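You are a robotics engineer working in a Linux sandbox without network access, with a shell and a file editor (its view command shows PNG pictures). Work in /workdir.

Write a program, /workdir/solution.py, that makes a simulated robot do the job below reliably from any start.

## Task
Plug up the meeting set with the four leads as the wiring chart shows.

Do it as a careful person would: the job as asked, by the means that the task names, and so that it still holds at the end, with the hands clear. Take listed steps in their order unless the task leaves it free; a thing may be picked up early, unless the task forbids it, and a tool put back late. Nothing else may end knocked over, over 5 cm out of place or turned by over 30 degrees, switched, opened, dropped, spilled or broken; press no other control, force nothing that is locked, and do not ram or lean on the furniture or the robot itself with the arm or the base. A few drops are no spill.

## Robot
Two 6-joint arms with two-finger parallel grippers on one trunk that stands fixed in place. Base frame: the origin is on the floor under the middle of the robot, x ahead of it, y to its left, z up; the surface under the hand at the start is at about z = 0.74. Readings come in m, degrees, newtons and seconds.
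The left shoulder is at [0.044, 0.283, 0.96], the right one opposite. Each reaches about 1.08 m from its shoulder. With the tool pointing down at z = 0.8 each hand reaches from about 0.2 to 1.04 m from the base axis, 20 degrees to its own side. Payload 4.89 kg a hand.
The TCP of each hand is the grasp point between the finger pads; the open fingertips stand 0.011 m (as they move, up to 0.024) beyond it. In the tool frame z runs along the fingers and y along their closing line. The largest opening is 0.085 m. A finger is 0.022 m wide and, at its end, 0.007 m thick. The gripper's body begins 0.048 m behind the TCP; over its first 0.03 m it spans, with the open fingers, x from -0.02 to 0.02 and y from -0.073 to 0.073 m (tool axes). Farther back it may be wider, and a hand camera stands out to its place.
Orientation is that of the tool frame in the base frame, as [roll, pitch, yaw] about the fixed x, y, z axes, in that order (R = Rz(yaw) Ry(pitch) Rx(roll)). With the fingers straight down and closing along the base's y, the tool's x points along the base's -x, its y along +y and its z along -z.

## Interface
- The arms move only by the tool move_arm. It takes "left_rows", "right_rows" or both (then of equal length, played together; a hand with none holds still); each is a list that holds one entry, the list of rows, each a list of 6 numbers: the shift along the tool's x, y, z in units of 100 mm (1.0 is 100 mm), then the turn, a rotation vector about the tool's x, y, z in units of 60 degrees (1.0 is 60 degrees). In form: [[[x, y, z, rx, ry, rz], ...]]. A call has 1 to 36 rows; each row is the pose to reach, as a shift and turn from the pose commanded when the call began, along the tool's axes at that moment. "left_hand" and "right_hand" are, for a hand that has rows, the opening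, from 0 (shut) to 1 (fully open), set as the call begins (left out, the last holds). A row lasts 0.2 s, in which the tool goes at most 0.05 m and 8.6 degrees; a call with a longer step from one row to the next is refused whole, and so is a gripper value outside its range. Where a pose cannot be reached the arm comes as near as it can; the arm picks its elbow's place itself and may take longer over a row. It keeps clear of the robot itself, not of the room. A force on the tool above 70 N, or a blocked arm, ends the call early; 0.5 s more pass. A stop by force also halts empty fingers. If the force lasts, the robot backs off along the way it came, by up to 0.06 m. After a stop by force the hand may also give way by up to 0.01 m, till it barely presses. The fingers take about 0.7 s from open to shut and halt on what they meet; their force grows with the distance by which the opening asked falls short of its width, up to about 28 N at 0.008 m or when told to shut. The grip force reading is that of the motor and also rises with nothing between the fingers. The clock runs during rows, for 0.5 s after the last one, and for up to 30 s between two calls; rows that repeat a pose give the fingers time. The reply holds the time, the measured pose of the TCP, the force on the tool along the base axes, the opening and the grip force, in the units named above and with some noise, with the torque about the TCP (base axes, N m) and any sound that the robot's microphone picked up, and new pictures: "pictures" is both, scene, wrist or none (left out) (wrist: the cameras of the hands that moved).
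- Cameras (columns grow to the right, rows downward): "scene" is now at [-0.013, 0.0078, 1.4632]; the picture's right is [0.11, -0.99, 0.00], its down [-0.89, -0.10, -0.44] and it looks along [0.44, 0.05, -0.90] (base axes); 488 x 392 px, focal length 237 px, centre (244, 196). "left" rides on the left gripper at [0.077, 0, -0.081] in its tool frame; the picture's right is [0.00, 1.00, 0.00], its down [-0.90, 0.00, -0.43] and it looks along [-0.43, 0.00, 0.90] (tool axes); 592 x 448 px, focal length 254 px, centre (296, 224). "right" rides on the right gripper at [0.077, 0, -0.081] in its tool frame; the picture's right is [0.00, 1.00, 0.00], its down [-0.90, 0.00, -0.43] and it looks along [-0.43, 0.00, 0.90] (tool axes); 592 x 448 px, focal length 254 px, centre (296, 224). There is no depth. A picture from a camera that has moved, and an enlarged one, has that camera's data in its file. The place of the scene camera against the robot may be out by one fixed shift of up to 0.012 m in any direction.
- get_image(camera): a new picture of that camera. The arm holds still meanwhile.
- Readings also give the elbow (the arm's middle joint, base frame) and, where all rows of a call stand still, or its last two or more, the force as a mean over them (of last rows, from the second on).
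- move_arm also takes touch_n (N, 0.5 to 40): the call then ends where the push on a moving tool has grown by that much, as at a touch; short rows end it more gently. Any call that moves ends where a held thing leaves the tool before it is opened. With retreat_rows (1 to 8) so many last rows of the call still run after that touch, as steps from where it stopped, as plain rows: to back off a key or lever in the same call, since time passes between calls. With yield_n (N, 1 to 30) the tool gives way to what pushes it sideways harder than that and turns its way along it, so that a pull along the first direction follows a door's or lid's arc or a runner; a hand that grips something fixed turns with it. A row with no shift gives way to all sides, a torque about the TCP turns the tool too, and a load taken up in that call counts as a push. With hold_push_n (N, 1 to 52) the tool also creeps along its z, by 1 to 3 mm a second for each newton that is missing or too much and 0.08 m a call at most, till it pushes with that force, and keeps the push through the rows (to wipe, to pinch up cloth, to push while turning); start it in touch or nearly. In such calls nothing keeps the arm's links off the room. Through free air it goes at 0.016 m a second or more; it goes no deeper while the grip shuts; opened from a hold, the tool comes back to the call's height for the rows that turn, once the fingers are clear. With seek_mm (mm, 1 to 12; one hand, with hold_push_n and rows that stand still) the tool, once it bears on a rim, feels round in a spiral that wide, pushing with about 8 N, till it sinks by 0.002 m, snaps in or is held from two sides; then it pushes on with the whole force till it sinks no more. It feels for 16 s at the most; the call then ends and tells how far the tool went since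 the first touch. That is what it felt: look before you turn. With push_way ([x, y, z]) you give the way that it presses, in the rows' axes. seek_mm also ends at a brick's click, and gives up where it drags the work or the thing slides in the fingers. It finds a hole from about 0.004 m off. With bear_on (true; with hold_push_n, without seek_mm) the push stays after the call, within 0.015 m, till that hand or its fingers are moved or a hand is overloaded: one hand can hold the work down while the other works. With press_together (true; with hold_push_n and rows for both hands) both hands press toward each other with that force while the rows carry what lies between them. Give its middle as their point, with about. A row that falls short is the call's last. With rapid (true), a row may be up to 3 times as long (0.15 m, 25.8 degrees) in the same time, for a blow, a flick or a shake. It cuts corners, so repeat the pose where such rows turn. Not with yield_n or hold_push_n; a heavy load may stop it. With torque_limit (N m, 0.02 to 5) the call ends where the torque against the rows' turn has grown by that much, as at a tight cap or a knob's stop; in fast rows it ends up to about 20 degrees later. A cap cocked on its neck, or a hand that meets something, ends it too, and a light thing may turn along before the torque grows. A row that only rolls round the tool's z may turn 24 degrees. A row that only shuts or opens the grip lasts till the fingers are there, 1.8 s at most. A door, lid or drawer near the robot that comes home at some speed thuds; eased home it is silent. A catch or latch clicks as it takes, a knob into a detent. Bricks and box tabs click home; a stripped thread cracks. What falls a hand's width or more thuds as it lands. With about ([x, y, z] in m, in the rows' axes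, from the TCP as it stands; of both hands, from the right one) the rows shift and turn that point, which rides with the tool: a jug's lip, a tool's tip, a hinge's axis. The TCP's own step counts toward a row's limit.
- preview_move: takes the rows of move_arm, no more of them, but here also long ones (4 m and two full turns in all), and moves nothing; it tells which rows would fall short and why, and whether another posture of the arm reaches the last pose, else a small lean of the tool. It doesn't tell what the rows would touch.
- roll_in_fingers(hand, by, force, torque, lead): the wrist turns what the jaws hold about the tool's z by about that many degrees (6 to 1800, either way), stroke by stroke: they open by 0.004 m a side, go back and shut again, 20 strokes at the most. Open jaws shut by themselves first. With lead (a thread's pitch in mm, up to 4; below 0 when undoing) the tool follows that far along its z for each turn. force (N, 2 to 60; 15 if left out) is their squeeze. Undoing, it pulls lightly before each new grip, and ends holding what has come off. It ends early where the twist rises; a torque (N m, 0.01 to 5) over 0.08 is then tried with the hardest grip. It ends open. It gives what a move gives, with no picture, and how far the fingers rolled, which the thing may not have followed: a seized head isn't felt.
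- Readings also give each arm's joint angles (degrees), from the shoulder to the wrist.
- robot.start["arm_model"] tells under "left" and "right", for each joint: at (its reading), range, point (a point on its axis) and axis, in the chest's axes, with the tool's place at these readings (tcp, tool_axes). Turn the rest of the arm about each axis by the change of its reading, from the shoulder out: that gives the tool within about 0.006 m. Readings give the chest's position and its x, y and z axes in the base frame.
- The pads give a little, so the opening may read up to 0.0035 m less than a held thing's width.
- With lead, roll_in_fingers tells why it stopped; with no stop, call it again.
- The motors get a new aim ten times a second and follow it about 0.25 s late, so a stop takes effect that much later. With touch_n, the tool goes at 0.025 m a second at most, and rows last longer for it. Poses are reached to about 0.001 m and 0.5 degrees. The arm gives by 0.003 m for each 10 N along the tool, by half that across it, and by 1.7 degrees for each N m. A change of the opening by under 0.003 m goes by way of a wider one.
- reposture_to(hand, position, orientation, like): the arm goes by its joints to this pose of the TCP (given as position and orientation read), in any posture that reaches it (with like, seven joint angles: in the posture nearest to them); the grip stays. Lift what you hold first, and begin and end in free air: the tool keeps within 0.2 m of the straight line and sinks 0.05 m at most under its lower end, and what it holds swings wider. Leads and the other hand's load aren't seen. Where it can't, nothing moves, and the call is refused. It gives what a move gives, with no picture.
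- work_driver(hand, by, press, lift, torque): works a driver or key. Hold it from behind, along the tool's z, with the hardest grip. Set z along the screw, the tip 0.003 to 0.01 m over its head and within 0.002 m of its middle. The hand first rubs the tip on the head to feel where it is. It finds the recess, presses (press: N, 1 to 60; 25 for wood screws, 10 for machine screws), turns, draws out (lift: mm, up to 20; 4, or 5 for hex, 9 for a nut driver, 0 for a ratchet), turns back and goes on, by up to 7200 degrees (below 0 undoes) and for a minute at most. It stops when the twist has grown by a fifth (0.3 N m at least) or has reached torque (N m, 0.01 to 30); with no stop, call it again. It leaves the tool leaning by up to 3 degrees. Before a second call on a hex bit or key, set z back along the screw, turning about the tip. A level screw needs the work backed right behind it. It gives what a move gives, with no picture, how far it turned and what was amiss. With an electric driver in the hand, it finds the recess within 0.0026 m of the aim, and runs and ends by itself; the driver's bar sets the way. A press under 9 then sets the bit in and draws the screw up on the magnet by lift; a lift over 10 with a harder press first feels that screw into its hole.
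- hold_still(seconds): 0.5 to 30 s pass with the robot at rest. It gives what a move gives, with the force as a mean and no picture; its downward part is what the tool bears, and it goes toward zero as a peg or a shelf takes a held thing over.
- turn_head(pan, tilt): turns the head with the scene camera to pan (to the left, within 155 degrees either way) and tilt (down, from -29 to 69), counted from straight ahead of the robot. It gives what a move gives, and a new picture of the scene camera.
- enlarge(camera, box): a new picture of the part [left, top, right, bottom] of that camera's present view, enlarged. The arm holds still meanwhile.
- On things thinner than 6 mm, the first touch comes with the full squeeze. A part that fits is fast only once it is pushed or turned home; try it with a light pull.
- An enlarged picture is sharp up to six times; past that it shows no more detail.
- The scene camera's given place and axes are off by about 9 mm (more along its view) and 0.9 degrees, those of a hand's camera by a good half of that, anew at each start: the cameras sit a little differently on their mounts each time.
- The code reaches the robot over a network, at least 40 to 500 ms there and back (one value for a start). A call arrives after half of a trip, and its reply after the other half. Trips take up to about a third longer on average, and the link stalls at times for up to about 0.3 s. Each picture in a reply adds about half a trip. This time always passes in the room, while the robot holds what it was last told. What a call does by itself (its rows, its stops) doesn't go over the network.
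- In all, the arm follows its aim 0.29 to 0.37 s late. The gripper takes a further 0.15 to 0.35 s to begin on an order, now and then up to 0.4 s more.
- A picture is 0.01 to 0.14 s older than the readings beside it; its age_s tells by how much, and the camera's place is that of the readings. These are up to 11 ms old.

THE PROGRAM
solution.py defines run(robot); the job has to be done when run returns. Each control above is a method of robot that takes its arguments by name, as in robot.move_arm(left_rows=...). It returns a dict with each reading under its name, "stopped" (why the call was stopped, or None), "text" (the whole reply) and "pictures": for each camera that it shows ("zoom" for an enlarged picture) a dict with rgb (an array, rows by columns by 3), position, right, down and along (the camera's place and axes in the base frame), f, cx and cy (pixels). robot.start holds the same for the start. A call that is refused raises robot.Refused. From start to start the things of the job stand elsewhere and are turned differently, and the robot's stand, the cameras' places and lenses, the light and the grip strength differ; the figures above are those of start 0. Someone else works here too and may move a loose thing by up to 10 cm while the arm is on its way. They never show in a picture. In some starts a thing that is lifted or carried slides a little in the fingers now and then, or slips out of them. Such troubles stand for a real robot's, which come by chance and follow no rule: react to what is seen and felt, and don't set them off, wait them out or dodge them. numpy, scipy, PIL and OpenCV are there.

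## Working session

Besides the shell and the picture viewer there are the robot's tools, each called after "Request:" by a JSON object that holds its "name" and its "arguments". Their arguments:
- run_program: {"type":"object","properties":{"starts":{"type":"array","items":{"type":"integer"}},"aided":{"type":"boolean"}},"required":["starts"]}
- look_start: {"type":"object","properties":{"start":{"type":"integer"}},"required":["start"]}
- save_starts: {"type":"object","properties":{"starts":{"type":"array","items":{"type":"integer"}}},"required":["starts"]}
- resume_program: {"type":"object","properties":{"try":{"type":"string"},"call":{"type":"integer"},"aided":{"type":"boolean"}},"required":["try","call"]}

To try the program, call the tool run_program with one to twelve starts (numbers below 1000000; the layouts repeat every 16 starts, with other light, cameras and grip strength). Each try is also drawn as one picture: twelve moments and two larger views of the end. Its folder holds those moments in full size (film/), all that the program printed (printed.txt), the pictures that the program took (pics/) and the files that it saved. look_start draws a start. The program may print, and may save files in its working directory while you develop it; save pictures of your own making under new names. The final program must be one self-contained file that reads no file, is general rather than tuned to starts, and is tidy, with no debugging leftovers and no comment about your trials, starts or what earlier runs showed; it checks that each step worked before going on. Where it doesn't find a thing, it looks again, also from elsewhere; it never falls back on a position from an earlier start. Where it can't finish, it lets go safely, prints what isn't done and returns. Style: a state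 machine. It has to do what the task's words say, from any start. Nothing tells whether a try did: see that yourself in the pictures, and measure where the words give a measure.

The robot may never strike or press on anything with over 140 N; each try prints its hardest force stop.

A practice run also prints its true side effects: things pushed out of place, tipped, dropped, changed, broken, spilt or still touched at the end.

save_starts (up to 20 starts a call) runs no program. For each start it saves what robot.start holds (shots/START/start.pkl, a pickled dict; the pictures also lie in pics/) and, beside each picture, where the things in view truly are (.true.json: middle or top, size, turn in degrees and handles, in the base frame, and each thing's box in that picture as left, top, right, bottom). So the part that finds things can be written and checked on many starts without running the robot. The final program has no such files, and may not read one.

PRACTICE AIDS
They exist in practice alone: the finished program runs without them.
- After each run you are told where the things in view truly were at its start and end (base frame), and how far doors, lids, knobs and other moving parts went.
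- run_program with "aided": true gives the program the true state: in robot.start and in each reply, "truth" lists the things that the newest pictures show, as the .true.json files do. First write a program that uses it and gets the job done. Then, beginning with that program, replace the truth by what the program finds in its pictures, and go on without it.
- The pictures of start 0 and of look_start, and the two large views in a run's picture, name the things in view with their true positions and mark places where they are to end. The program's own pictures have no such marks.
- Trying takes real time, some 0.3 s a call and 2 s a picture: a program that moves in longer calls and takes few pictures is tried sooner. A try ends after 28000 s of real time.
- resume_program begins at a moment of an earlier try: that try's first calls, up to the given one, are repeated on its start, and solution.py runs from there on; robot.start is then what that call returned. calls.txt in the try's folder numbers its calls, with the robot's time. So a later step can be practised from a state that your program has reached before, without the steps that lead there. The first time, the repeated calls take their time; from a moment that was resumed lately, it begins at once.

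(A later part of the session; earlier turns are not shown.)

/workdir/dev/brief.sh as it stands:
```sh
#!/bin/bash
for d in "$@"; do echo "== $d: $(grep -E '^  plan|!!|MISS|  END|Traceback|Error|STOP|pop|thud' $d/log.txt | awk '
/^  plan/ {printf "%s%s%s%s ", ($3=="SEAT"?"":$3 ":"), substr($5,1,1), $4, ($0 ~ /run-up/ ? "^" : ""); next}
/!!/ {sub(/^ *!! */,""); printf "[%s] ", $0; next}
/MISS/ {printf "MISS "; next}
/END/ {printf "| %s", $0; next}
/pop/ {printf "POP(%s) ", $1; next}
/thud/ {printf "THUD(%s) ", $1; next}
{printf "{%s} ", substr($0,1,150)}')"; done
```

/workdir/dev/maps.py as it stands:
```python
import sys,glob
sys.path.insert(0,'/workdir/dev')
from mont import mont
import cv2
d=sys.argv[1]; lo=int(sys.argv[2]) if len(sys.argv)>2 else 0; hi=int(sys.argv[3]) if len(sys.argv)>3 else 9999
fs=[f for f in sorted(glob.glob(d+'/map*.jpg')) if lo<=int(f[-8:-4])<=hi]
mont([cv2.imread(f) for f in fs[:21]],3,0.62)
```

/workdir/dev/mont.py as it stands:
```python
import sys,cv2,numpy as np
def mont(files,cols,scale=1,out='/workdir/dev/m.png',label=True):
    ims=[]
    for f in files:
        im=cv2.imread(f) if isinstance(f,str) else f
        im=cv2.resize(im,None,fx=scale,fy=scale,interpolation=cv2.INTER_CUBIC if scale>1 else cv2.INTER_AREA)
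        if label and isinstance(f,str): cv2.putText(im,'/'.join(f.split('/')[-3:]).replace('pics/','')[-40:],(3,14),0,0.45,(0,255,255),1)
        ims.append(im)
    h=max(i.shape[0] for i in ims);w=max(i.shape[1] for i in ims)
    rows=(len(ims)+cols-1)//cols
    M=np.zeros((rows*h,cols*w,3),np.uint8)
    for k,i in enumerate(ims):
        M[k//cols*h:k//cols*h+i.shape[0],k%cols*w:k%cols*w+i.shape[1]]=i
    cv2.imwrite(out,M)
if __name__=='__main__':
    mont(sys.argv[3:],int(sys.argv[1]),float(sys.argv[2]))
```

Request:
{"name": "run_program", "arguments": {"starts": [56,57,58,59,60,61,62,63], "aided": true}}

```text
start 56: the program ran to its end; ended at 436 s after 237 calls; force stops 0; side effects: none; picture: runs/030_start56/film.png
truly, at the start (base frame, m): blue lead middle [0.463, -0.183, 0.744]; blue plug middle [0.551, -0.121, 0.746], turned -76.0 degrees; blue plug middle [0.573, -0.208, 0.746], turned -76.0 degrees; yellow lead middle [0.426, 0.11, 0.743]; yellow plug middle [0.505, 0.188, 0.745], turned -69.0 degrees; yellow plug middle [0.537, 0.104, 0.745], turned -69.0 degrees; red lead middle [0.457, -0.289, 0.743]; red plug middle [0.568, -0.298, 0.745], turned -119.0 degrees; red plug middle [0.525, -0.377, 0.745], turned -119.0 degrees; green lead middle [0.371, -0.098, 0.743]; green plug middle [0.472, -0.053, 0.746], turned -90.0 degrees; green plug middle [0.473, -0.143, 0.746], turned -90.0 degrees; blue mailer left inner wall middle [0.493, -0.551, 0.741], turned to 0.0 degrees (shut 90.0, open 0.0); blue mailer left wall top middle [0.493, -0.585, 0.741], turned to 0.0 degrees (shut 90.0, open 0.0); grey travel mouse middle [0.66, -0.545, 0.751], turned -82.0 degrees; blue mailer left outer wall middle [0.493, -0.62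, 0.741], turned to -0.0 degrees (shut 90.0, open 0.0)
truly, at the end (base frame, m): blue lead middle [0.497, 0.052, 0.757]; blue plug middle [0.586, 0.15, 0.772], turned -90.0 degrees; blue plug middle [0.587, -0.053, 0.772], turned -90.0 degrees; yellow lead middle [0.488, -0.028, 0.757]; yellow plug middle [0.584, 0.045, 0.772], turned -90.0 degrees; yellow plug middle [0.584, -0.1, 0.772], turned -90.0 degrees; red lead middle [0.487, -0.214, 0.757]; red plug middle [0.584, -0.149, 0.771], turned -90.0 degrees; red plug middle [0.584, -0.28, 0.773], turned -90.0 degrees; green lead middle [0.493, -0.295, 0.761]; green plug middle [0.585, -0.197, 0.772], turned -90.0 degrees; green plug middle [0.585, -0.392, 0.772], turned -90.0 degrees; blue mailer front wall middle [0.403, -0.75, 0.741], turned to 0.0 degrees (shut 90.0, open 0.0); blue mailer left front ear middle [0.404, -0.629, 0.741], turned to -0.0 degrees (shut 90.0, open 0.0); blue mailer right front ear middle [0.404, -0.871, 0.741], turned to -0.0 degrees (shut 90.0, open 0.0); blue mailer middle [0.493, -0.75, 0.741], turned -90.0 degrees
truly, parts that move: blue mailer left inner wall turns from 90 (shut) to 0 (open) degrees: 0 at the start, 0 to 0 on the way, 0 at the end; blue mailer left wall top turns from 90 (shut) to 0 (open) degrees: 0 at the start, 0 to 0 on the way, 0 at the end; blue mailer left outer wall turns from 90 (shut) to 0 (open) degrees: -0 at the start, -0 to -0 on the way, -0 at the end; blue mailer front wall turns from 90 (shut) to 0 (open) degrees: 0 at the start, 0 to 0 on the way, 0 at the end; blue mailer left front ear turns from 90 (shut) to 0 (open) degrees: -0 at the start, -0 to -0 on the way, -0 at the end; blue mailer right front ear turns from 90 (shut) to 0 (open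) degrees: -0 at the start, -0 to -0 on the way, -0 at the end; blue mailer left back ear turns from 90 (shut) to 0 (open) degrees: 0 at the start, 0 to 0 on the way, 0 at the end
All eight plugs are home.

start 57: the program ran to its end; ended at 1226 s after 856 calls; force stops 0; side effects: green lead a on the floor; green lead b on the floor; picture: runs/030_start57/film.png
truly, at the start (base frame, m): blue lead middle [0.333, -0.098, 0.744]; blue plug middle [0.443, -0.075, 0.747], turned -101.0 degrees; blue plug middle [0.424, -0.163, 0.746], turned -102.0 degrees; yellow lead middle [0.383, 0.19, 0.743]; yellow plug middle [0.492, 0.168, 0.745], turned -125.0 degrees; yellow plug middle [0.439, 0.095, 0.745], turned -125.0 degrees; red lead middle [0.387, -0.348, 0.743]; red plug middle [0.481, -0.289, 0.745], turned -82.0 degrees; red plug middle [0.494, -0.378, 0.745], turned -82.0 degrees; green lead middle [0.408, -0.069, 0.743]; green plug middle [0.493, 0.002, 0.746], turned -74.0 degrees; green plug middle [0.518, -0.084, 0.746], turned -74.0 degrees; grey travel mouse middle [0.61, -0.495, 0.751], turned -82.0 degrees; blue mailer left lid wing middle [0.623, -0.59, 0.741], turned to 0.0 degrees (shut 90.0, open 0.0); blue mailer left back ear middle [0.532, -0.579, 0.741], turned to 0.0 degrees (shut 90.0, open 0.0); blue mailer left inner wall middle [0.443, -0.501, 0.741], turned to 0.0 degrees (shut 90.0, open 0.0)
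truly, at the end (base frame, m): blue lead middle [0.45, 0.08, 0.763]; blue plug middle [0.537, 0.2, 0.772], turned -90.0 degrees; blue plug middle [0.534, -0.002, 0.772], turned -92.0 degrees; yellow lead middle [0.437, 0.016, 0.757]; yellow plug middle [0.534, -0.051, 0.772], turned -90.0 degrees; red lead middle [0.436, -0.165, 0.758]; red plug middle [0.534, -0.099, 0.773], turned -90.0 degrees; red plug middle [0.534, -0.23, 0.771], turned -90.0 degrees; green lead middle [0.171, -0.302, 0.007]; green plug middle [0.26, -0.288, 0.013], turned -32.0 degrees; green plug middle [0.248, -0.393, 0.006], turned -81.0 degrees; blue mailer front wall middle [0.352, -0.7, 0.741], turned to 0.0 degrees (shut 90.0, open 0.0); blue mailer left front ear middle [0.353, -0.579, 0.741], turned to -0.0 degrees (shut 90.0, open 0.0); blue mailer right front ear middle [0.353, -0.821, 0.741], turned to -0.0 degrees (shut 90.0, open 0.0); blue mailer middle [0.443, -0.7, 0.741], turned -90.0 degrees; blue mailer left outer wall middle [0.443, -0.57, 0.741], turned to -0.0 degrees (shut 90.0, open 0.0)
truly, parts that move: blue mailer left lid wing turns from 90 (shut) to 0 (open) degrees: 0 at the start, 0 to 0 on the way, 0 at the end; blue mailer left back ear turns from 90 (shut) to 0 (open) degrees: 0 at the start, 0 to 0 on the way, 0 at the end; blue mailer left inner wall turns from 90 (shut) to 0 (open) degrees: 0 at the start, 0 to 0 on the way, 0 at the end; blue mailer left front ear turns from 90 (shut) to 0 (open) degrees: -0 at the start, -0 to -0 on the way, -0 at the end; blue mailer left outer wall turns from 90 (shut) to 0 (open) degrees: -0 at the start, -0 to -0 on the way, -0 at the end; blue mailer left wall top turns from 90 (shut) to 0 (open) degrees: 0 at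 the start, 0 to 0 on the way, 0 at the end; blue mailer right front ear turns from 90 (shut) to 0 (open) degrees: -0 at the start, -0 to -0 on the way, -0 at the end; blue mailer front wall turns from 90 (shut) to 0 (open) degrees: 0 at the start, 0 to 0 on the way, 0 at the end
Not done: no plug is home in hub port 4, screen.

start 58: the program ran to its end; ended at 423 s after 201 calls; force stops 0; side effects: none; picture: runs/030_start58/film.png
truly, at the start (base frame, m): blue lead middle [0.453, -0.032, 0.743]; blue plug middle [0.553, 0.02, 0.746], turned -86.0 degrees; blue plug middle [0.559, -0.07, 0.746], turned -86.0 degrees; yellow lead middle [0.377, 0.062, 0.743]; yellow plug middle [0.448, 0.146, 0.745], turned -64.0 degrees; yellow plug middle [0.488, 0.065, 0.745], turned -64.0 degrees; red lead middle [0.322, -0.215, 0.741]; red plug middle [0.433, -0.209, 0.745], turned -111.0 degrees; red plug middle [0.401, -0.293, 0.745], turned -111.0 degrees; green lead middle [0.469, -0.267, 0.748]; green plug middle [0.529, -0.172, 0.746], turned -59.0 degrees; green plug middle [0.576, -0.249, 0.746], turned -59.0 degrees; blue mailer left inner wall middle [0.493, -0.551, 0.741], turned to 0.0 degrees (shut 90.0, open 0.0); blue mailer left wall top middle [0.493, -0.585, 0.741], turned to 0.0 degrees (shut 90.0, open 0.0); grey travel mouse middle [0.66, -0.545, 0.751], turned -82.0 degrees; blue mailer left outer wall middle [0.493, -0.62, 0.741], turned to -0.0 degrees (shut 90.0, open 0.0)
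truly, at the end (base frame, m): blue lead middle [0.496, 0.048, 0.756]; blue plug middle [0.586, 0.15, 0.772], turned -90.0 degrees; blue plug middle [0.587, -0.053, 0.772], turned -90.0 degrees; yellow lead middle [0.488, -0.028, 0.757]; yellow plug middle [0.584, 0.045, 0.773], turned -90.0 degrees; yellow plug middle [0.584, -0.101, 0.772], turned -90.0 degrees; red lead middle [0.486, -0.214, 0.758]; red plug middle [0.585, -0.149, 0.772], turned -90.0 degrees; red plug middle [0.585, -0.28, 0.772], turned -90.0 degrees; green lead middle [0.495, -0.297, 0.757]; green plug middle [0.585, -0.197, 0.772], turned -90.0 degrees; green plug middle [0.585, -0.393, 0.772], turned -90.0 degrees; blue mailer front wall middle [0.403, -0.75, 0.741], turned to 0.0 degrees (shut 90.0, open 0.0); blue mailer left front ear middle [0.404, -0.629, 0.741], turned to -0.0 degrees (shut 90.0, open 0.0); blue mailer right front ear middle [0.404, -0.871, 0.741], turned to -0.0 degrees (shut 90.0, open 0.0); blue mailer middle [0.493, -0.75, 0.741], turned -90.0 degrees
truly, parts that move: blue mailer left inner wall turns from 90 (shut) to 0 (open) degrees: 0 at the start, 0 to 0 on the way, 0 at the end; blue mailer left wall top turns from 90 (shut) to 0 (open) degrees: 0 at the start, 0 to 0 on the way, 0 at the end; blue mailer left outer wall turns from 90 (shut) to 0 (open) degrees: -0 at the start, -0 to -0 on the way, -0 at the end; blue mailer front wall turns from 90 (shut) to 0 (open) degrees: 0 at the start, 0 to 0 on the way, 0 at the end; blue mailer left front ear turns from 90 (shut) to 0 (open) degrees: -0 at the start, -0 to -0 on the way, -0 at the end; blue mailer right front ear turns from 90 (shut) to 0 (open) degrees: -0 at the start, -0 to -0 on the way,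 -0 at the end; blue mailer left back ear turns from 90 (shut) to 0 (open) degrees: 0 at the start, 0 to 0 on the way, 0 at the end
All eight plugs are home.

start 59: the program ran to its end; ended at 405 s after 215 calls; force stops 0; side effects: none; picture: runs/030_start59/film.png
truly, at the start (base frame, m): blue lead middle [0.35, -0.011, 0.743]; blue plug middle [0.451, 0.038, 0.746], turned -87.0 degrees; blue plug middle [0.456, -0.051, 0.746], turned -88.0 degrees; yellow lead middle [0.319, 0.139, 0.743]; yellow plug middle [0.416, 0.191, 0.745], turned -86.0 degrees; yellow plug middle [0.423, 0.101, 0.745], turned -86.0 degrees; red lead middle [0.315, -0.158, 0.743]; red plug middle [0.426, -0.163, 0.745], turned -116.0 degrees; red plug middle [0.385, -0.243, 0.745], turned -116.0 degrees; green lead middle [0.287, -0.034, 0.744]; green plug middle [0.392, -0.002, 0.746], turned -99.0 degrees; green plug middle [0.382, -0.094, 0.746], turned -97.0 degrees; grey travel mouse middle [0.56, -0.495, 0.751], turned -82.0 degrees; blue mailer left inner wall middle [0.393, -0.501, 0.741], turned to 0.0 degrees (shut 90.0, open 0.0); blue mailer left back ear middle [0.482, -0.579, 0.741], turned to 0.0 degrees (shut 90.0, open 0.0); blue mailer left wall top middle [0.393, -0.535, 0.741], turned to 0.0 degrees (shut 90.0, open 0.0)
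truly, at the end (base frame, m): blue lead middle [0.395, 0.097, 0.759]; blue plug middle [0.486, 0.2, 0.772], turned -90.0 degrees; blue plug middle [0.487, -0.003, 0.772], turned -90.0 degrees; yellow lead middle [0.388, 0.022, 0.756]; yellow plug middle [0.484, 0.095, 0.772], turned -90.0 degrees; yellow plug middle [0.485, -0.051, 0.772], turned -90.0 degrees; red lead middle [0.387, -0.164, 0.757]; red plug middle [0.485, -0.099, 0.772], turned -90.0 degrees; red plug middle [0.485, -0.23, 0.772], turned -90.0 degrees; green lead middle [0.394, -0.245, 0.761]; green plug middle [0.485, -0.147, 0.772], turned -90.0 degrees; green plug middle [0.485, -0.343, 0.772], turned -90.0 degrees; blue mailer front wall middle [0.303, -0.7, 0.741], turned to 0.0 degrees (shut 90.0, open 0.0); blue mailer middle [0.393, -0.7, 0.741], turned -90.0 degrees; blue mailer left front ear middle [0.304, -0.579, 0.741], turned to -0.0 degrees (shut 90.0, open 0.0); blue mailer right front ear middle [0.304, -0.821, 0.741], turned to -0.0 degrees (shut 90.0, open 0.0)
truly, parts that move: blue mailer left inner wall turns from 90 (shut) to 0 (open) degrees: 0 at the start, 0 to 0 on the way, 0 at the end; blue mailer left back ear turns from 90 (shut) to 0 (open) degrees: 0 at the start, 0 to 0 on the way, 0 at the end; blue mailer left wall top turns from 90 (shut) to 0 (open) degrees: 0 at the start, 0 to 0 on the way, 0 at the end; blue mailer front wall turns from 90 (shut) to 0 (open) degrees: 0 at the start, 0 to 0 on the way, 0 at the end; blue mailer left front ear turns from 90 (shut) to 0 (open) degrees: -0 at the start, -0 to -0 on the way, -0 at the end; blue mailer left outer wall turns from 90 (shut) to 0 (open) degrees: -0 at the start, -0 to -0 on the way, -0 at the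 end; blue mailer right front ear turns from 90 (shut) to 0 (open) degrees: -0 at the start, -0 to -0 on the way, -0 at the end; blue mailer back wall turns from 90 (shut) to 0 (open) degrees: -0 at the start, -0 to -0 on the way, -0 at the end
All eight plugs are home.

start 60: the program ran to its end; ended at 516 s after 267 calls; force stops 0; side effects: none; picture: runs/030_start60/film.png
truly, at the start (base frame, m): blue lead middle [0.35, 0.017, 0.743]; blue plug middle [0.457, 0.052, 0.746], turned -95.0 degrees; blue plug middle [0.448, -0.038, 0.746], turned -95.0 degrees; yellow lead middle [0.228, 0.083, 0.742]; yellow plug middle [0.337, 0.105, 0.745], turned -103.0 degrees; yellow plug middle [0.316, 0.016, 0.746], turned -102.0 degrees; red lead middle [0.362, -0.263, 0.743]; red plug middle [0.47, -0.288, 0.745], turned -125.0 degrees; red plug middle [0.415, -0.36, 0.745], turned -127.0 degrees; green lead middle [0.359, -0.191, 0.745]; green plug middle [0.415, -0.097, 0.746], turned -56.0 degrees; green plug middle [0.469, -0.171, 0.746], turned -57.0 degrees; grey travel mouse middle [0.56, -0.495, 0.751], turned -82.0 degrees; wiring chart middle [0.764, -0.168, 0.873], turned -90.0 degrees; blue mailer left inner wall middle [0.393, -0.501, 0.741], turned to 0.0 degrees (shut 90.0, open 0.0); blue mailer left lid wing middle [0.573, -0.589, 0.741], turned to 0.0 degrees (shut 90.0, open 0.0)
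truly, at the end (base frame, m): blue lead middle [0.395, 0.098, 0.759]; blue plug middle [0.486, 0.2, 0.772], turned -90.0 degrees; blue plug middle [0.486, -0.003, 0.772], turned -90.0 degrees; yellow lead middle [0.389, 0.025, 0.756]; yellow plug middle [0.484, 0.095, 0.772], turned -90.0 degrees; yellow plug middle [0.485, -0.051, 0.772], turned -90.0 degrees; red lead middle [0.387, -0.168, 0.757]; red plug middle [0.485, -0.099, 0.772], turned -90.0 degrees; red plug middle [0.485, -0.23, 0.772], turned -90.0 degrees; green lead middle [0.394, -0.244, 0.756]; green plug middle [0.484, -0.147, 0.772], turned -90.0 degrees; green plug middle [0.484, -0.343, 0.772], turned -91.0 degrees; blue mailer front wall middle [0.303, -0.7, 0.741], turned to 0.0 degrees (shut 90.0, open 0.0); blue mailer left front ear middle [0.304, -0.579, 0.741], turned to -0.0 degrees (shut 90.0, open 0.0); blue mailer middle [0.393, -0.7, 0.741], turned -90.0 degrees; blue mailer right front ear middle [0.304, -0.821, 0.741], turned to -0.0 degrees (shut 90.0, open 0.0)
truly, parts that move: blue mailer left inner wall turns from 90 (shut) to 0 (open) degrees: 0 at the start, 0 to 0 on the way, 0 at the end; blue mailer left lid wing turns from 90 (shut) to 0 (open) degrees: 0 at the start, 0 to 0 on the way, 0 at the end; blue mailer front wall turns from 90 (shut) to 0 (open) degrees: 0 at the start, 0 to 0 on the way, 0 at the end; blue mailer left front ear turns from 90 (shut) to 0 (open) degrees: -0 at the start, -0 to -0 on the way, -0 at the end; blue mailer left outer wall turns from 90 (shut) to 0 (open) degrees: -0 at the start, -0 to -0 on the way, -0 at the end; blue mailer right front ear turns from 90 (shut) to 0 (open) degrees: -0 at the start, -0 to -0 on the way, -0 at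 the end; blue mailer back wall turns from 90 (shut) to 0 (open) degrees: -0 at the start, -0 to -0 on the way, -0 at the end; blue mailer left wall top turns from 90 (shut) to 0 (open) degrees: 0 at the start, 0 to 0 on the way, 0 at the end
All eight plugs are home.

start 61: the program ran to its end; ended at 441 s after 253 calls; force stops 0; side effects: none; picture: runs/030_start61/film.png
truly, at the start (base frame, m): blue lead middle [0.381, 0.052, 0.743]; blue plug middle [0.485, 0.095, 0.746], turned -91.0 degrees; blue plug middle [0.483, 0.005, 0.746], turned -91.0 degrees; yellow lead middle [0.369, 0.208, 0.743]; yellow plug middle [0.468, 0.258, 0.745], turned -87.0 degrees; yellow plug middle [0.472, 0.168, 0.745], turned -87.0 degrees; red lead middle [0.309, -0.21, 0.743]; red plug middle [0.421, -0.213, 0.746], turned -113.0 degrees; red plug middle [0.382, -0.293, 0.745], turned -115.0 degrees; green lead middle [0.417, -0.147, 0.743]; green plug middle [0.494, -0.068, 0.746], turned -68.0 degrees; green plug middle [0.529, -0.15, 0.746], turned -69.0 degrees; wiring chart middle [0.82, -0.096, 0.873], turned -92.0 degrees; grey travel mouse middle [0.61, -0.445, 0.751], turned -82.0 degrees
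truly, at the end (base frame, m): blue lead middle [0.445, 0.147, 0.759]; blue plug middle [0.536, 0.25, 0.772], turned -90.0 degrees; blue plug middle [0.536, 0.047, 0.772], turned -90.0 degrees; yellow lead middle [0.438, 0.072, 0.757]; yellow plug middle [0.535, -0.001, 0.772], turned -90.0 degrees; red lead middle [0.437, -0.114, 0.757]; red plug middle [0.534, -0.18, 0.772], turned -90.0 degrees; green lead middle [0.444, -0.194, 0.759]; green plug middle [0.534, -0.097, 0.772], turned -90.0 degrees; green plug middle [0.534, -0.293, 0.772], turned -90.0 degrees; blue mailer front wall middle [0.352, -0.65, 0.741], turned to 0.0 degrees (shut 90.0, open 0.0); blue mailer right front ear middle [0.353, -0.771, 0.741], turned to -0.0 degrees (shut 90.0, open 0.0); blue mailer middle [0.443, -0.65, 0.741], turned -90.0 degrees; blue mailer left front ear middle [0.353, -0.529, 0.741], turned to -0.0 degrees (shut 90.0, open 0.0); blue mailer right outer wall middle [0.443, -0.78, 0.741], turned to -0.0 degrees (shut 90.0, open 0.0); blue mailer right wall top middle [0.443, -0.815, 0.741], turned to 0.0 degrees (shut 90.0, open 0.0)
truly, parts that move: blue mailer front wall turns from 90 (shut) to 0 (open) degrees: 0 at the start, 0 to 0 on the way, 0 at the end; blue mailer left front ear turns from 90 (shut) to 0 (open) degrees: -0 at the start, -0 to -0 on the way, -0 at the end; blue mailer right outer wall turns from 90 (shut) to 0 (open) degrees: -0 at the start, -0 to -0 on the way, -0 at the end; blue mailer left outer wall turns from 90 (shut) to 0 (open) degrees: -0 at the start, -0 to -0 on the way, -0 at the end; blue mailer back wall turns from 90 (shut) to 0 (open) degrees: -0 at the start, -0 to -0 on the way, -0 at the end; blue mailer left wall top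 turns from 90 (shut) to 0 (open) degrees: 0 at the start, 0 to 0 on the way, 0 at the end; blue mailer left inner wall turns from 90 (shut) to 0 (open) degrees: 0 at the start, 0 to 0 on the way, 0 at the end; blue mailer left back ear turns from 90 (shut) to 0 (open) degrees: 0 at the start, 0 to 0 on the way, 0 at the end
All eight plugs are home.

start 62: the program ran to its end; ended at 414 s after 212 calls; force stops 0; side effects: none; picture: runs/030_start62/film.png
truly, at the start (base frame, m): blue lead middle [0.403, 0.121, 0.744]; blue plug middle [0.508, 0.159, 0.746], turned -94.0 degrees; blue plug middle [0.503, 0.07, 0.746], turned -93.0 degrees; yellow lead middle [0.362, 0.169, 0.743]; yellow plug middle [0.468, 0.199, 0.745], turned -97.0 degrees; yellow plug middle [0.456, 0.11, 0.745], turned -99.0 degrees; red lead middle [0.403, -0.154, 0.743]; red plug middle [0.5, -0.09, 0.745], turned -89.0 degrees; red plug middle [0.502, -0.18, 0.745], turned -89.0 degrees; green lead middle [0.329, -0.042, 0.743]; green plug middle [0.433, -0.005, 0.746], turned -94.0 degrees; green plug middle [0.427, -0.094, 0.746], turned -94.0 degrees; grey travel mouse middle [0.61, -0.395, 0.751], turned -82.0 degrees; wiring chart middle [0.802, 0.042, 0.873], turned -98.0 degrees; blue mailer left inner wall middle [0.443, -0.401, 0.741], turned to 0.0 degrees (shut 90.0, open 0.0)
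truly, at the end (base frame, m): blue lead middle [0.445, 0.198, 0.76]; blue plug middle [0.536, 0.3, 0.772], turned -90.0 degrees; blue plug middle [0.537, 0.097, 0.772], turned -90.0 degrees; yellow lead middle [0.438, 0.122, 0.757]; yellow plug middle [0.534, 0.195, 0.772], turned -90.0 degrees; yellow plug middle [0.534, 0.049, 0.772], turned -90.0 degrees; red lead middle [0.446, -0.095, 0.759]; red plug middle [0.534, 0.001, 0.772], turned -89.0 degrees; red plug middle [0.534, -0.13, 0.772], turned -90.0 degrees; green lead middle [0.444, -0.137, 0.761]; green plug middle [0.534, -0.047, 0.772], turned -89.0 degrees; green plug middle [0.534, -0.243, 0.772], turned -91.0 degrees; blue mailer right front ear middle [0.353, -0.721, 0.741], turned to -0.0 degrees (shut 90.0, open 0.0); blue mailer front wall middle [0.352, -0.6, 0.741], turned to 0.0 degrees (shut 90.0, open 0.0); blue mailer right outer wall middle [0.443, -0.73, 0.741], turned to -0.0 degrees (shut 90.0, open 0.0); blue mailer right wall top middle [0.443, -0.765, 0.741], turned to 0.0 degrees (shut 90.0, open 0.0)
truly, parts that move: blue mailer left inner wall turns from 90 (shut) to 0 (open) degrees: 0 at the start, 0 to 0 on the way, 0 at the end; blue mailer right front ear turns from 90 (shut) to 0 (open) degrees: -0 at the start, -0 to -0 on the way, -0 at the end; blue mailer front wall turns from 90 (shut) to 0 (open) degrees: 0 at the start, 0 to 0 on the way, 0 at the end; blue mailer right outer wall turns from 90 (shut) to 0 (open) degrees: -0 at the start, -0 to -0 on the way, -0 at the end; blue mailer left front ear turns from 90 (shut) to 0 (open) degrees: -0 at the start, -0 to -0 on the way, -0 at the end; blue mailer back wall turns from 90 (shut) to 0 (open) degrees: -0 at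 the start, -0 to -0 on the way, -0 at the end; blue mailer left wall top turns from 90 (shut) to 0 (open) degrees: 0 at the start, 0 to 0 on the way, 0 at the end; blue mailer left outer wall turns from 90 (shut) to 0 (open) degrees: -0 at the start, -0 to -0 on the way, -0 at the end
All eight plugs are home.

start 63: the program ran to its end; ended at 490 s after 225 calls; force stops 0; side effects: none; picture: runs/030_start63/film.png
truly, at the start (base frame, m): blue lead middle [0.35, -0.006, 0.743]; blue plug middle [0.453, 0.038, 0.746], turned -90.0 degrees; blue plug middle [0.452, -0.052, 0.746], turned -90.0 degrees; yellow lead middle [0.286, 0.175, 0.743]; yellow plug middle [0.395, 0.162, 0.745], turned -121.0 degrees; yellow plug middle [0.349, 0.084, 0.745], turned -121.0 degrees; red lead middle [0.271, -0.343, 0.743]; red plug middle [0.368, -0.29, 0.745], turned -86.0 degrees; red plug middle [0.375, -0.38, 0.745], turned -86.0 degrees; green lead middle [0.319, -0.147, 0.743]; green plug middle [0.429, -0.147, 0.746], turned -114.0 degrees; green plug middle [0.393, -0.23, 0.746], turned -114.0 degrees; grey travel mouse middle [0.56, -0.545, 0.751], turned -82.0 degrees; wiring chart middle [0.765, -0.064, 0.873], turned -97.0 degrees; blue mailer left lid wing middle [0.573, -0.639, 0.741], turned to 0.0 degrees (shut 90.0, open 0.0); blue mailer left back ear middle [0.482, -0.629, 0.741], turned to 0.0 degrees (shut 90.0, open 0.0)
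truly, at the end (base frame, m): blue lead middle [0.396, 0.049, 0.756]; blue plug middle [0.486, 0.15, 0.771], turned -89.0 degrees; blue plug middle [0.486, -0.053, 0.772], turned -90.0 degrees; yellow lead middle [0.388, -0.028, 0.757]; red lead middle [0.387, -0.215, 0.757]; red plug middle [0.484, -0.149, 0.772], turned -89.0 degrees; red plug middle [0.485, -0.28, 0.772], turned -90.0 degrees; green lead middle [0.394, -0.294, 0.76]; green plug middle [0.485, -0.197, 0.772], turned -90.0 degrees; green plug middle [0.485, -0.393, 0.772], turned -90.0 degrees; blue mailer front wall middle [0.303, -0.75, 0.741], turned to 0.0 degrees (shut 90.0, open 0.0); blue mailer left front ear middle [0.304, -0.629, 0.741], turned to -0.0 degrees (shut 90.0, open 0.0); blue mailer middle [0.393, -0.75, 0.741], turned -90.0 degrees; blue mailer left outer wall middle [0.393, -0.62, 0.741], turned to -0.0 degrees (shut 90.0, open 0.0); blue mailer left wall top middle [0.393, -0.585, 0.741], turned to 0.0 degrees (shut 90.0, open 0.0); blue mailer left inner wall middle [0.393, -0.551, 0.741], turned to 0.0 degrees (shut 90.0, open 0.0)
truly, parts that move: blue mailer left lid wing turns from 90 (shut) to 0 (open) degrees: 0 at the start, 0 to 0 on the way, 0 at the end; blue mailer left back ear turns from 90 (shut) to 0 (open) degrees: 0 at the start, 0 to 0 on the way, 0 at the end; blue mailer front wall turns from 90 (shut) to 0 (open) degrees: 0 at the start, 0 to 0 on the way, 0 at the end; blue mailer left outer wall turns from 90 (shut) to 0 (open) degrees: -0 at the start, -0 to -0 on the way, -0 at the end; blue mailer left wall top turns from 90 (shut) to 0 (open) degrees: 0 at the start, 0 to 0 on the way, 0 at the end; blue mailer left inner wall turns from 90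 (shut) to 0 (open) degrees: 0 at the start, 0 to 0 on the way, 0 at the end; blue mailer left front ear turns from 90 (shut) to 0 (open) degrees: -0 at the start, -0 to -0 on the way, -0 at the end
All eight plugs are home.
```

```bash
cd /workdir; dev/brief.sh runs/030_start* | cut -c1-900; python3 dev/maps.py runs/030_start57 0 330; cat dev/sim/n0b.txt
```

```text
== runs/030_start56: SET_ASIDE:g5 SET_ASIDE:b0 y3 y1 b0 b2 SET_ASIDE:g7 r4 [inspect the plug cannot be taken as it lies] r4 r6 g7 g5 |   END [0, 1, 2, 3, 4, 5, 6, 7] rounds 12 troubles 1 calls 237 t 436
== runs/030_start57: SET_ASIDE:g7 g5 y3 y1 SET_ASIDE:r6 b0^ b2^ g7 POP(#158) b0 [grasp something is under a finger] b0 POP(#224) r6 g7 FREE:N4 [pinch the fingers did not get the cable alone] r4 [inspect another lead is in the fingers' way] FREE:r4 r4 FREE:g5 POP(#406) POP(#410) FREE:b0 POP(#427) y3 b0 [choose no loose end can be taken] [choose no loose end can be taken] [choose no loose end can be taken] [choose no loose end can be taken] [choose no loose end can be taken] [choose no loose end can be taken] [choose no loose end can be taken] [choose no loose end can be taken] [choose no loose end can be taken] [choose no loose end can be taken] [choose no loose end can be taken] [choose no loose end can be taken] [choose no loose end can be taken] [choose no loose end can be taken] [choose no loose end can be taken] [choose no loose end can be taken] [choose no loose end can be taken] [c
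== runs/030_start58: b2 y3 b0 y1 SET_ASIDE:r4 g7 [inspect the plug cannot be taken as it lies] g5 r4 g7 r6 |   END [0, 1, 2, 3, 4, 5, 6, 7] rounds 10 troubles 1 calls 201 t 423
== runs/030_start59: r6 SET_ASIDE:g7 r4 g7 SET_ASIDE:b2 g5 y3 y1 b0 b2 |   END [0, 1, 2, 3, 4, 5, 6, 7] rounds 10 troubles 0 calls 215 t 405
== runs/030_start60: SET_ASIDE:y1 b0 g7 g5 r4 [inspect the plug cannot be taken as it lies] b2 r4 [inspect the plug cannot be taken as it lies] y1^ y3 FREE:r4 r4^ FREE:r6 r6 |   END [0, 1, 2, 3, 4, 5, 6, 7] rounds 13 troubles 2 calls 267 t 516
== runs/030_start61: SET_ASIDE:b2 y3 y1 b0 b2 g7 [inspect the plug cannot be taken as it lies] g5 r4 FREE:r6 g7 [inspect the plug cannot be taken as it lies] FREE:g7 g7 r6^ |   END [0, 1, 2, 3, 4, 5, 6, 7] rounds 13 troubles 2 calls 253 t 441
== runs/030_start62: SET_ASIDE:y3 b0 SET_ASIDE:b2 y3^ b2 y1 g5 r4 r6 g7^ |   END [0, 1, 2, 3, 4, 5, 6, 7] rounds 10 troubles 0 calls 212 t 414
== runs/030_start63: SET_ASIDE:g5 b2 SET_ASIDE:y3 b0 y3 r4 r6 g7^ g5 y1 |   END [0, 1, 2, 3, 4, 5, 6, 7] rounds 10 troubles 0 calls 225 t 490
1000 ok home 8 rounds 10 troubles 0 free 1 aside 1 pops 0 slips 0 cpu 61 steps 31947 
1001 ok home 8 rounds 12 troubles 1 free 2 aside 1 pops 0 slips 1 cpu 68 steps 33414 
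1002 ok home 8 rounds 9 troubles 1 free 0 aside 0 pops 1 slips 0 cpu 48 steps 26492 
1003 ok home 8 rounds 12 troubles 2 free 1 aside 1 pops 0 slips 0 cpu 76 steps 30122 
1004 ok home 8 rounds 11 troubles 1 free 1 aside 1 pops 0 slips 1 cpu 74 steps 35169 
1005 ok home 8 rounds 11 troubles 0 free 1 aside 2 pops 0 slips 0 cpu 79 steps 34483 
1006 ok home 8 rounds 15 troubles 2 free 1 aside 2 pops 2 slips 0 cpu 94 steps 40629 
1007 ok home 8 rounds 9 troubles 0 free 0 aside 1 pops 0 slips 0 cpu 56 steps 25637 
1009 ok home 8 rounds 10 troubles 0 free 0 aside 2 pops 0 slips 0 cpu 58 steps 33618 
1008 ok home 8 rounds 22 troubles 10 free 4 aside 1 pops 0 slips 1 cpu 123 steps 38772 
1011 ok home 8 rounds 8 troubles 0 free 0 aside 0 pops 0 slips 0 cpu 47 steps 23578 
1012 ok home 8 rounds 11 troubles 0 free 1 aside 2 pops 0 slips 0 cpu 74 steps 32399 
1010 ok home 8 rounds 25 troubles 4 free 5 aside 2 pops 7 slips 1 cpu 216 steps 74354 
1013 ok home 8 rounds 10 troubles 0 free 0 aside 2 pops 0 slips 0 cpu 66 steps 30867 
1014 ok home 8 rounds 10 troubles 0 free 0 aside 2 pops 0 slips 0 cpu 63 steps 29514 
1016 ok home 8 rounds 10 troubles 0 free 1 aside 1 pops 0 slips 0 cpu 67 steps 30048 
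1015 ok home 8 rounds 12 troubles 3 free 1 aside 0 pops 0 slips 1 cpu 98 steps 33293 
1018 ok home 8 rounds 9 troubles 0 free 1 aside 0 pops 0 slips 0 cpu 50 steps 28299 
1017 ok home 8 rounds 11 troubles 0 free 1 aside 2 pops 0 slips 0 cpu 66 steps 32131 
1020 ok home 8 rounds 11 troubles 2 free 0 aside 1 pops 0 slips 2 cpu 69 steps 31393 
1019 ok home 8 rounds 15 troubles 3 free 2 aside 1 pops 1 slips 1 cpu 90 steps 40967 
1022 FAIL home 7 rounds 9 troubles 30 free 0 aside 2 pops 0 slips 0 cpu 179 steps 28272 
1023 ok home 8 rounds 12 troubles 2 free 0 aside 2 pops 0 slips 2 cpu 62 steps 34625 
1021 ok home 8 rounds 24 troubles 3 free 5 aside 2 pops 8 slips 0 cpu 255 steps 71883 
1025 ok home 8 rounds 9 troubles 1 free 0 aside 1 pops 0 slips 1 cpu 60 steps 25732 
1024 ok home 8 rounds 10 troubles 1 free 1 aside 1 pops 0 slips 0 cpu 73 steps 32800 
1026 ok home 8 rounds 11 troubles 1 free 1 aside 1 pops 0 slips 0 cpu 95 steps 36650 
1027 ok home 8 rounds 13 troubles 0 free 1 aside 3 pops 1 slips 0 cpu 99 steps 40703 
1028 ok home 8 rounds 12 troubles 1 free 1 aside 2 pops 0 slips 1 cpu 73 steps 32862 
1029 ok home 8 rounds 11 troubles 0 free 0 aside 3 pops 0 slips 0 cpu 66 steps 31253 
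1030 ok home 8 rounds 10 troubles 0 free 0 aside 2 pops 0 slips 0 cpu 64 steps 30350 
1031 ok home 8 rounds 10 troubles 0 free 1 aside 1 pops 0 slips 0 cpu 69 steps 29190 
1032 ok home 8 rounds 9 troubles 0 free 0 aside 1 pops 0 slips 0 cpu 54 steps 25890 
1033 ok home 8 rounds 10 troubles 0 free 0 aside 2 pops 0 slips 0 cpu 57 steps 33181 
1034 ok home 8 rounds 10 troubles 0 free 0 aside 2 pops 0 slips 0 cpu 68 steps 33470 
1035 ok home 8 rounds 10 troubles 2 free 0 aside 0 pops 0 slips 1 cpu 66 steps 30610 
1036 ok home 8 rounds 9 troubles 0 free 1 aside 0 pops 0 slips 0 cpu 62 steps 29240 
1037 ok home 8 rounds 17 troubles 4 free 3 aside 2 pops 0 slips 0 cpu 107 steps 40952 
1038 ok home 8 rounds 10 troubles 0 free 1 aside 1 pops 0 slips 0 cpu 64 steps 28276 
1040 ok home 8 rounds 9 troubles 0 free 0 aside 1 pops 0 slips 0 cpu 55 steps 26378 
1039 ok home 8 rounds 11 troubles 0 free 1 aside 0 pops 2 slips 0 cpu 80 steps 32281 
1041 ok home 8 rounds 10 troubles 1 free 0 aside 1 pops 0 slips 1 cpu 54 steps 26933 
1042 ok home 8 rounds 9 troubles 0 free 0 aside 1 pops 0 slips 0 cpu 57 steps 27695 
1043 ok home 8 rounds 15 troubles 3 free 1 aside 2 pops 1 slips 0 cpu 124 steps 38968 
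1044 ok home 8 rounds 16 troubles 3 free 4 aside 0 pops 2 slips 2 cpu 122 steps 44082 
```

View /workdir/dev/m.png

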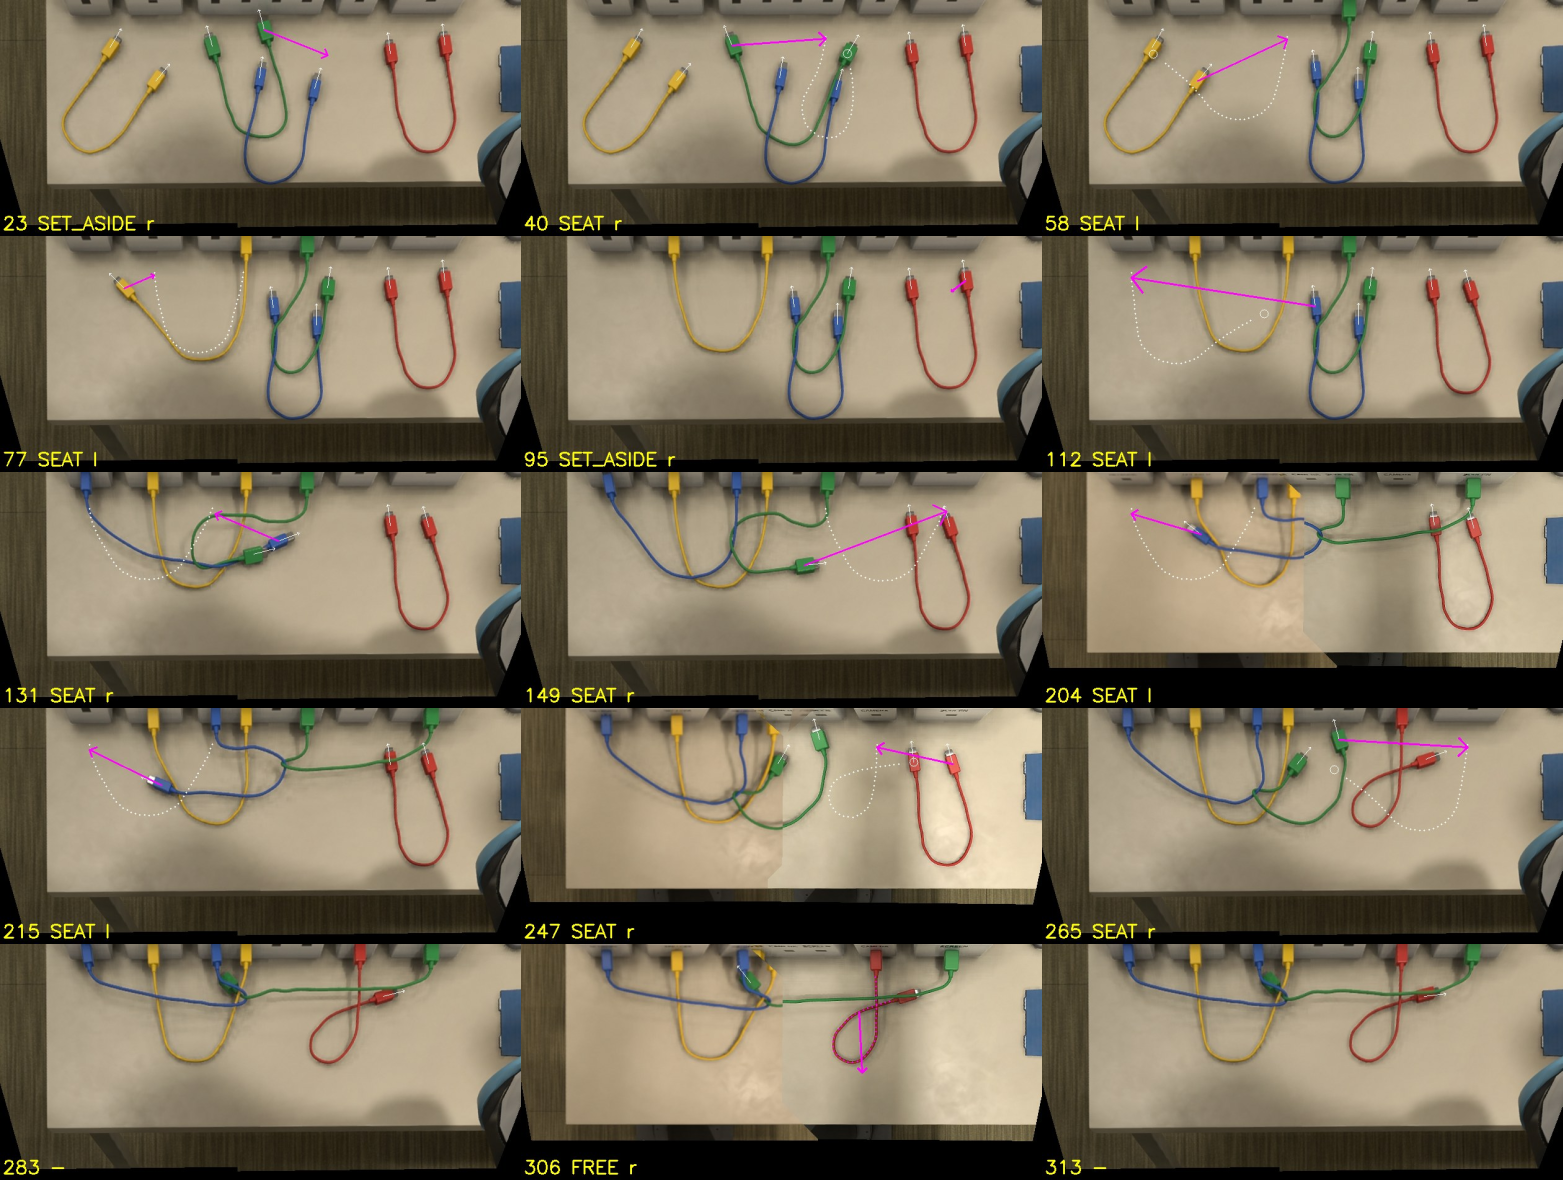

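```bash
cd /workdir && ls -d runs/*start9 runs/*start25 runs/*start41; dev/brief.sh runs/02*start9 runs/*start25 runs/*start41 | cut -c1-500; cat dev/maps2.py; python3 dev/maps.py runs/030_start57 331 470; cp dev/m.png dev/m1.png;  python3 dev/maps.py runs/027_start25
```

```text
runs/010_start25
runs/014_start9
runs/016_start9
runs/017_start9
runs/027_start25
runs/028_start41
== runs/02*start9: 
== runs/010_start25: 
== runs/027_start25: SET_ASIDE:b0 SET_ASIDE:g7 SET_ASIDE:b2 y3 b2 y1 r4 r6 b0 g5 [grasp something is under a finger] g5 [grasp something is under a finger] g7 [grasp something is under a finger] g7 [grasp something is under a finger] g7 [grasp something is under a finger] g7 [grasp something is under a finger] g7 [grasp something is under a finger] g5 [grasp something is under a finger] g7 [grasp something is under a finger] FREE:g7 g7 g5 [inspect another lead is in the fingers' way] g5 [inspect
== runs/028_start41: SET_ASIDE:g7 g5 SET_ASIDE:r6 SET_ASIDE:r4 g7 y3 y1 r6 r4^ [inspect the plug lies on its side] r4^ [inspect the plug lies on its side] FREE:b0 b0 POP(#219) [align the plug does not sit in the fingers as it should] g5 r4 [grasp the fingers shut to 19.9 mm] r4 b0 b2 FREE:N6 [choose no loose end can be taken] [choose no loose end can be taken] [choose no loose end can be taken] [choose no loose end can be taken] [choose no loose end can be taken] [choose no loose end can be take
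"""python3 dev/maps2.py DIR[:lo[:hi]] ... : small maps, one episode after the other"""
import sys,glob
sys.path.insert(0,'/workdir/dev')
from mont import mont
import cv2,numpy as np
ims=[]
for a in sys.argv[1:]:
    d,*r=a.split(':'); r=[*map(int,r),9999] if r else [0,9999]
    if '/' in d and not d.startswith(('runs','dev','/')): d='/workdir/dev/sim/'+d
    got=[cv2.imread(f) for f in sorted(glob.glob(d+'/map*.jpg')) if r[0]<=int(f[-8:-4])<=r[1]]
    for im in got: im[-70:-25,:330]=im[-45:,:330].copy()
    ims+=[im[:-25,70:-60] if 0 else np.hstack([im[:-25,:0],im[:-25,:]]) for im in got][:24]
    ims+=[ims[-1]*0]*(-len(ims)%4)
mont(ims,4,0.47)grep: runs/02*start9/log.txt: No such file or directory
grep: runs/010_start25/log.txt: No such file or directory
```

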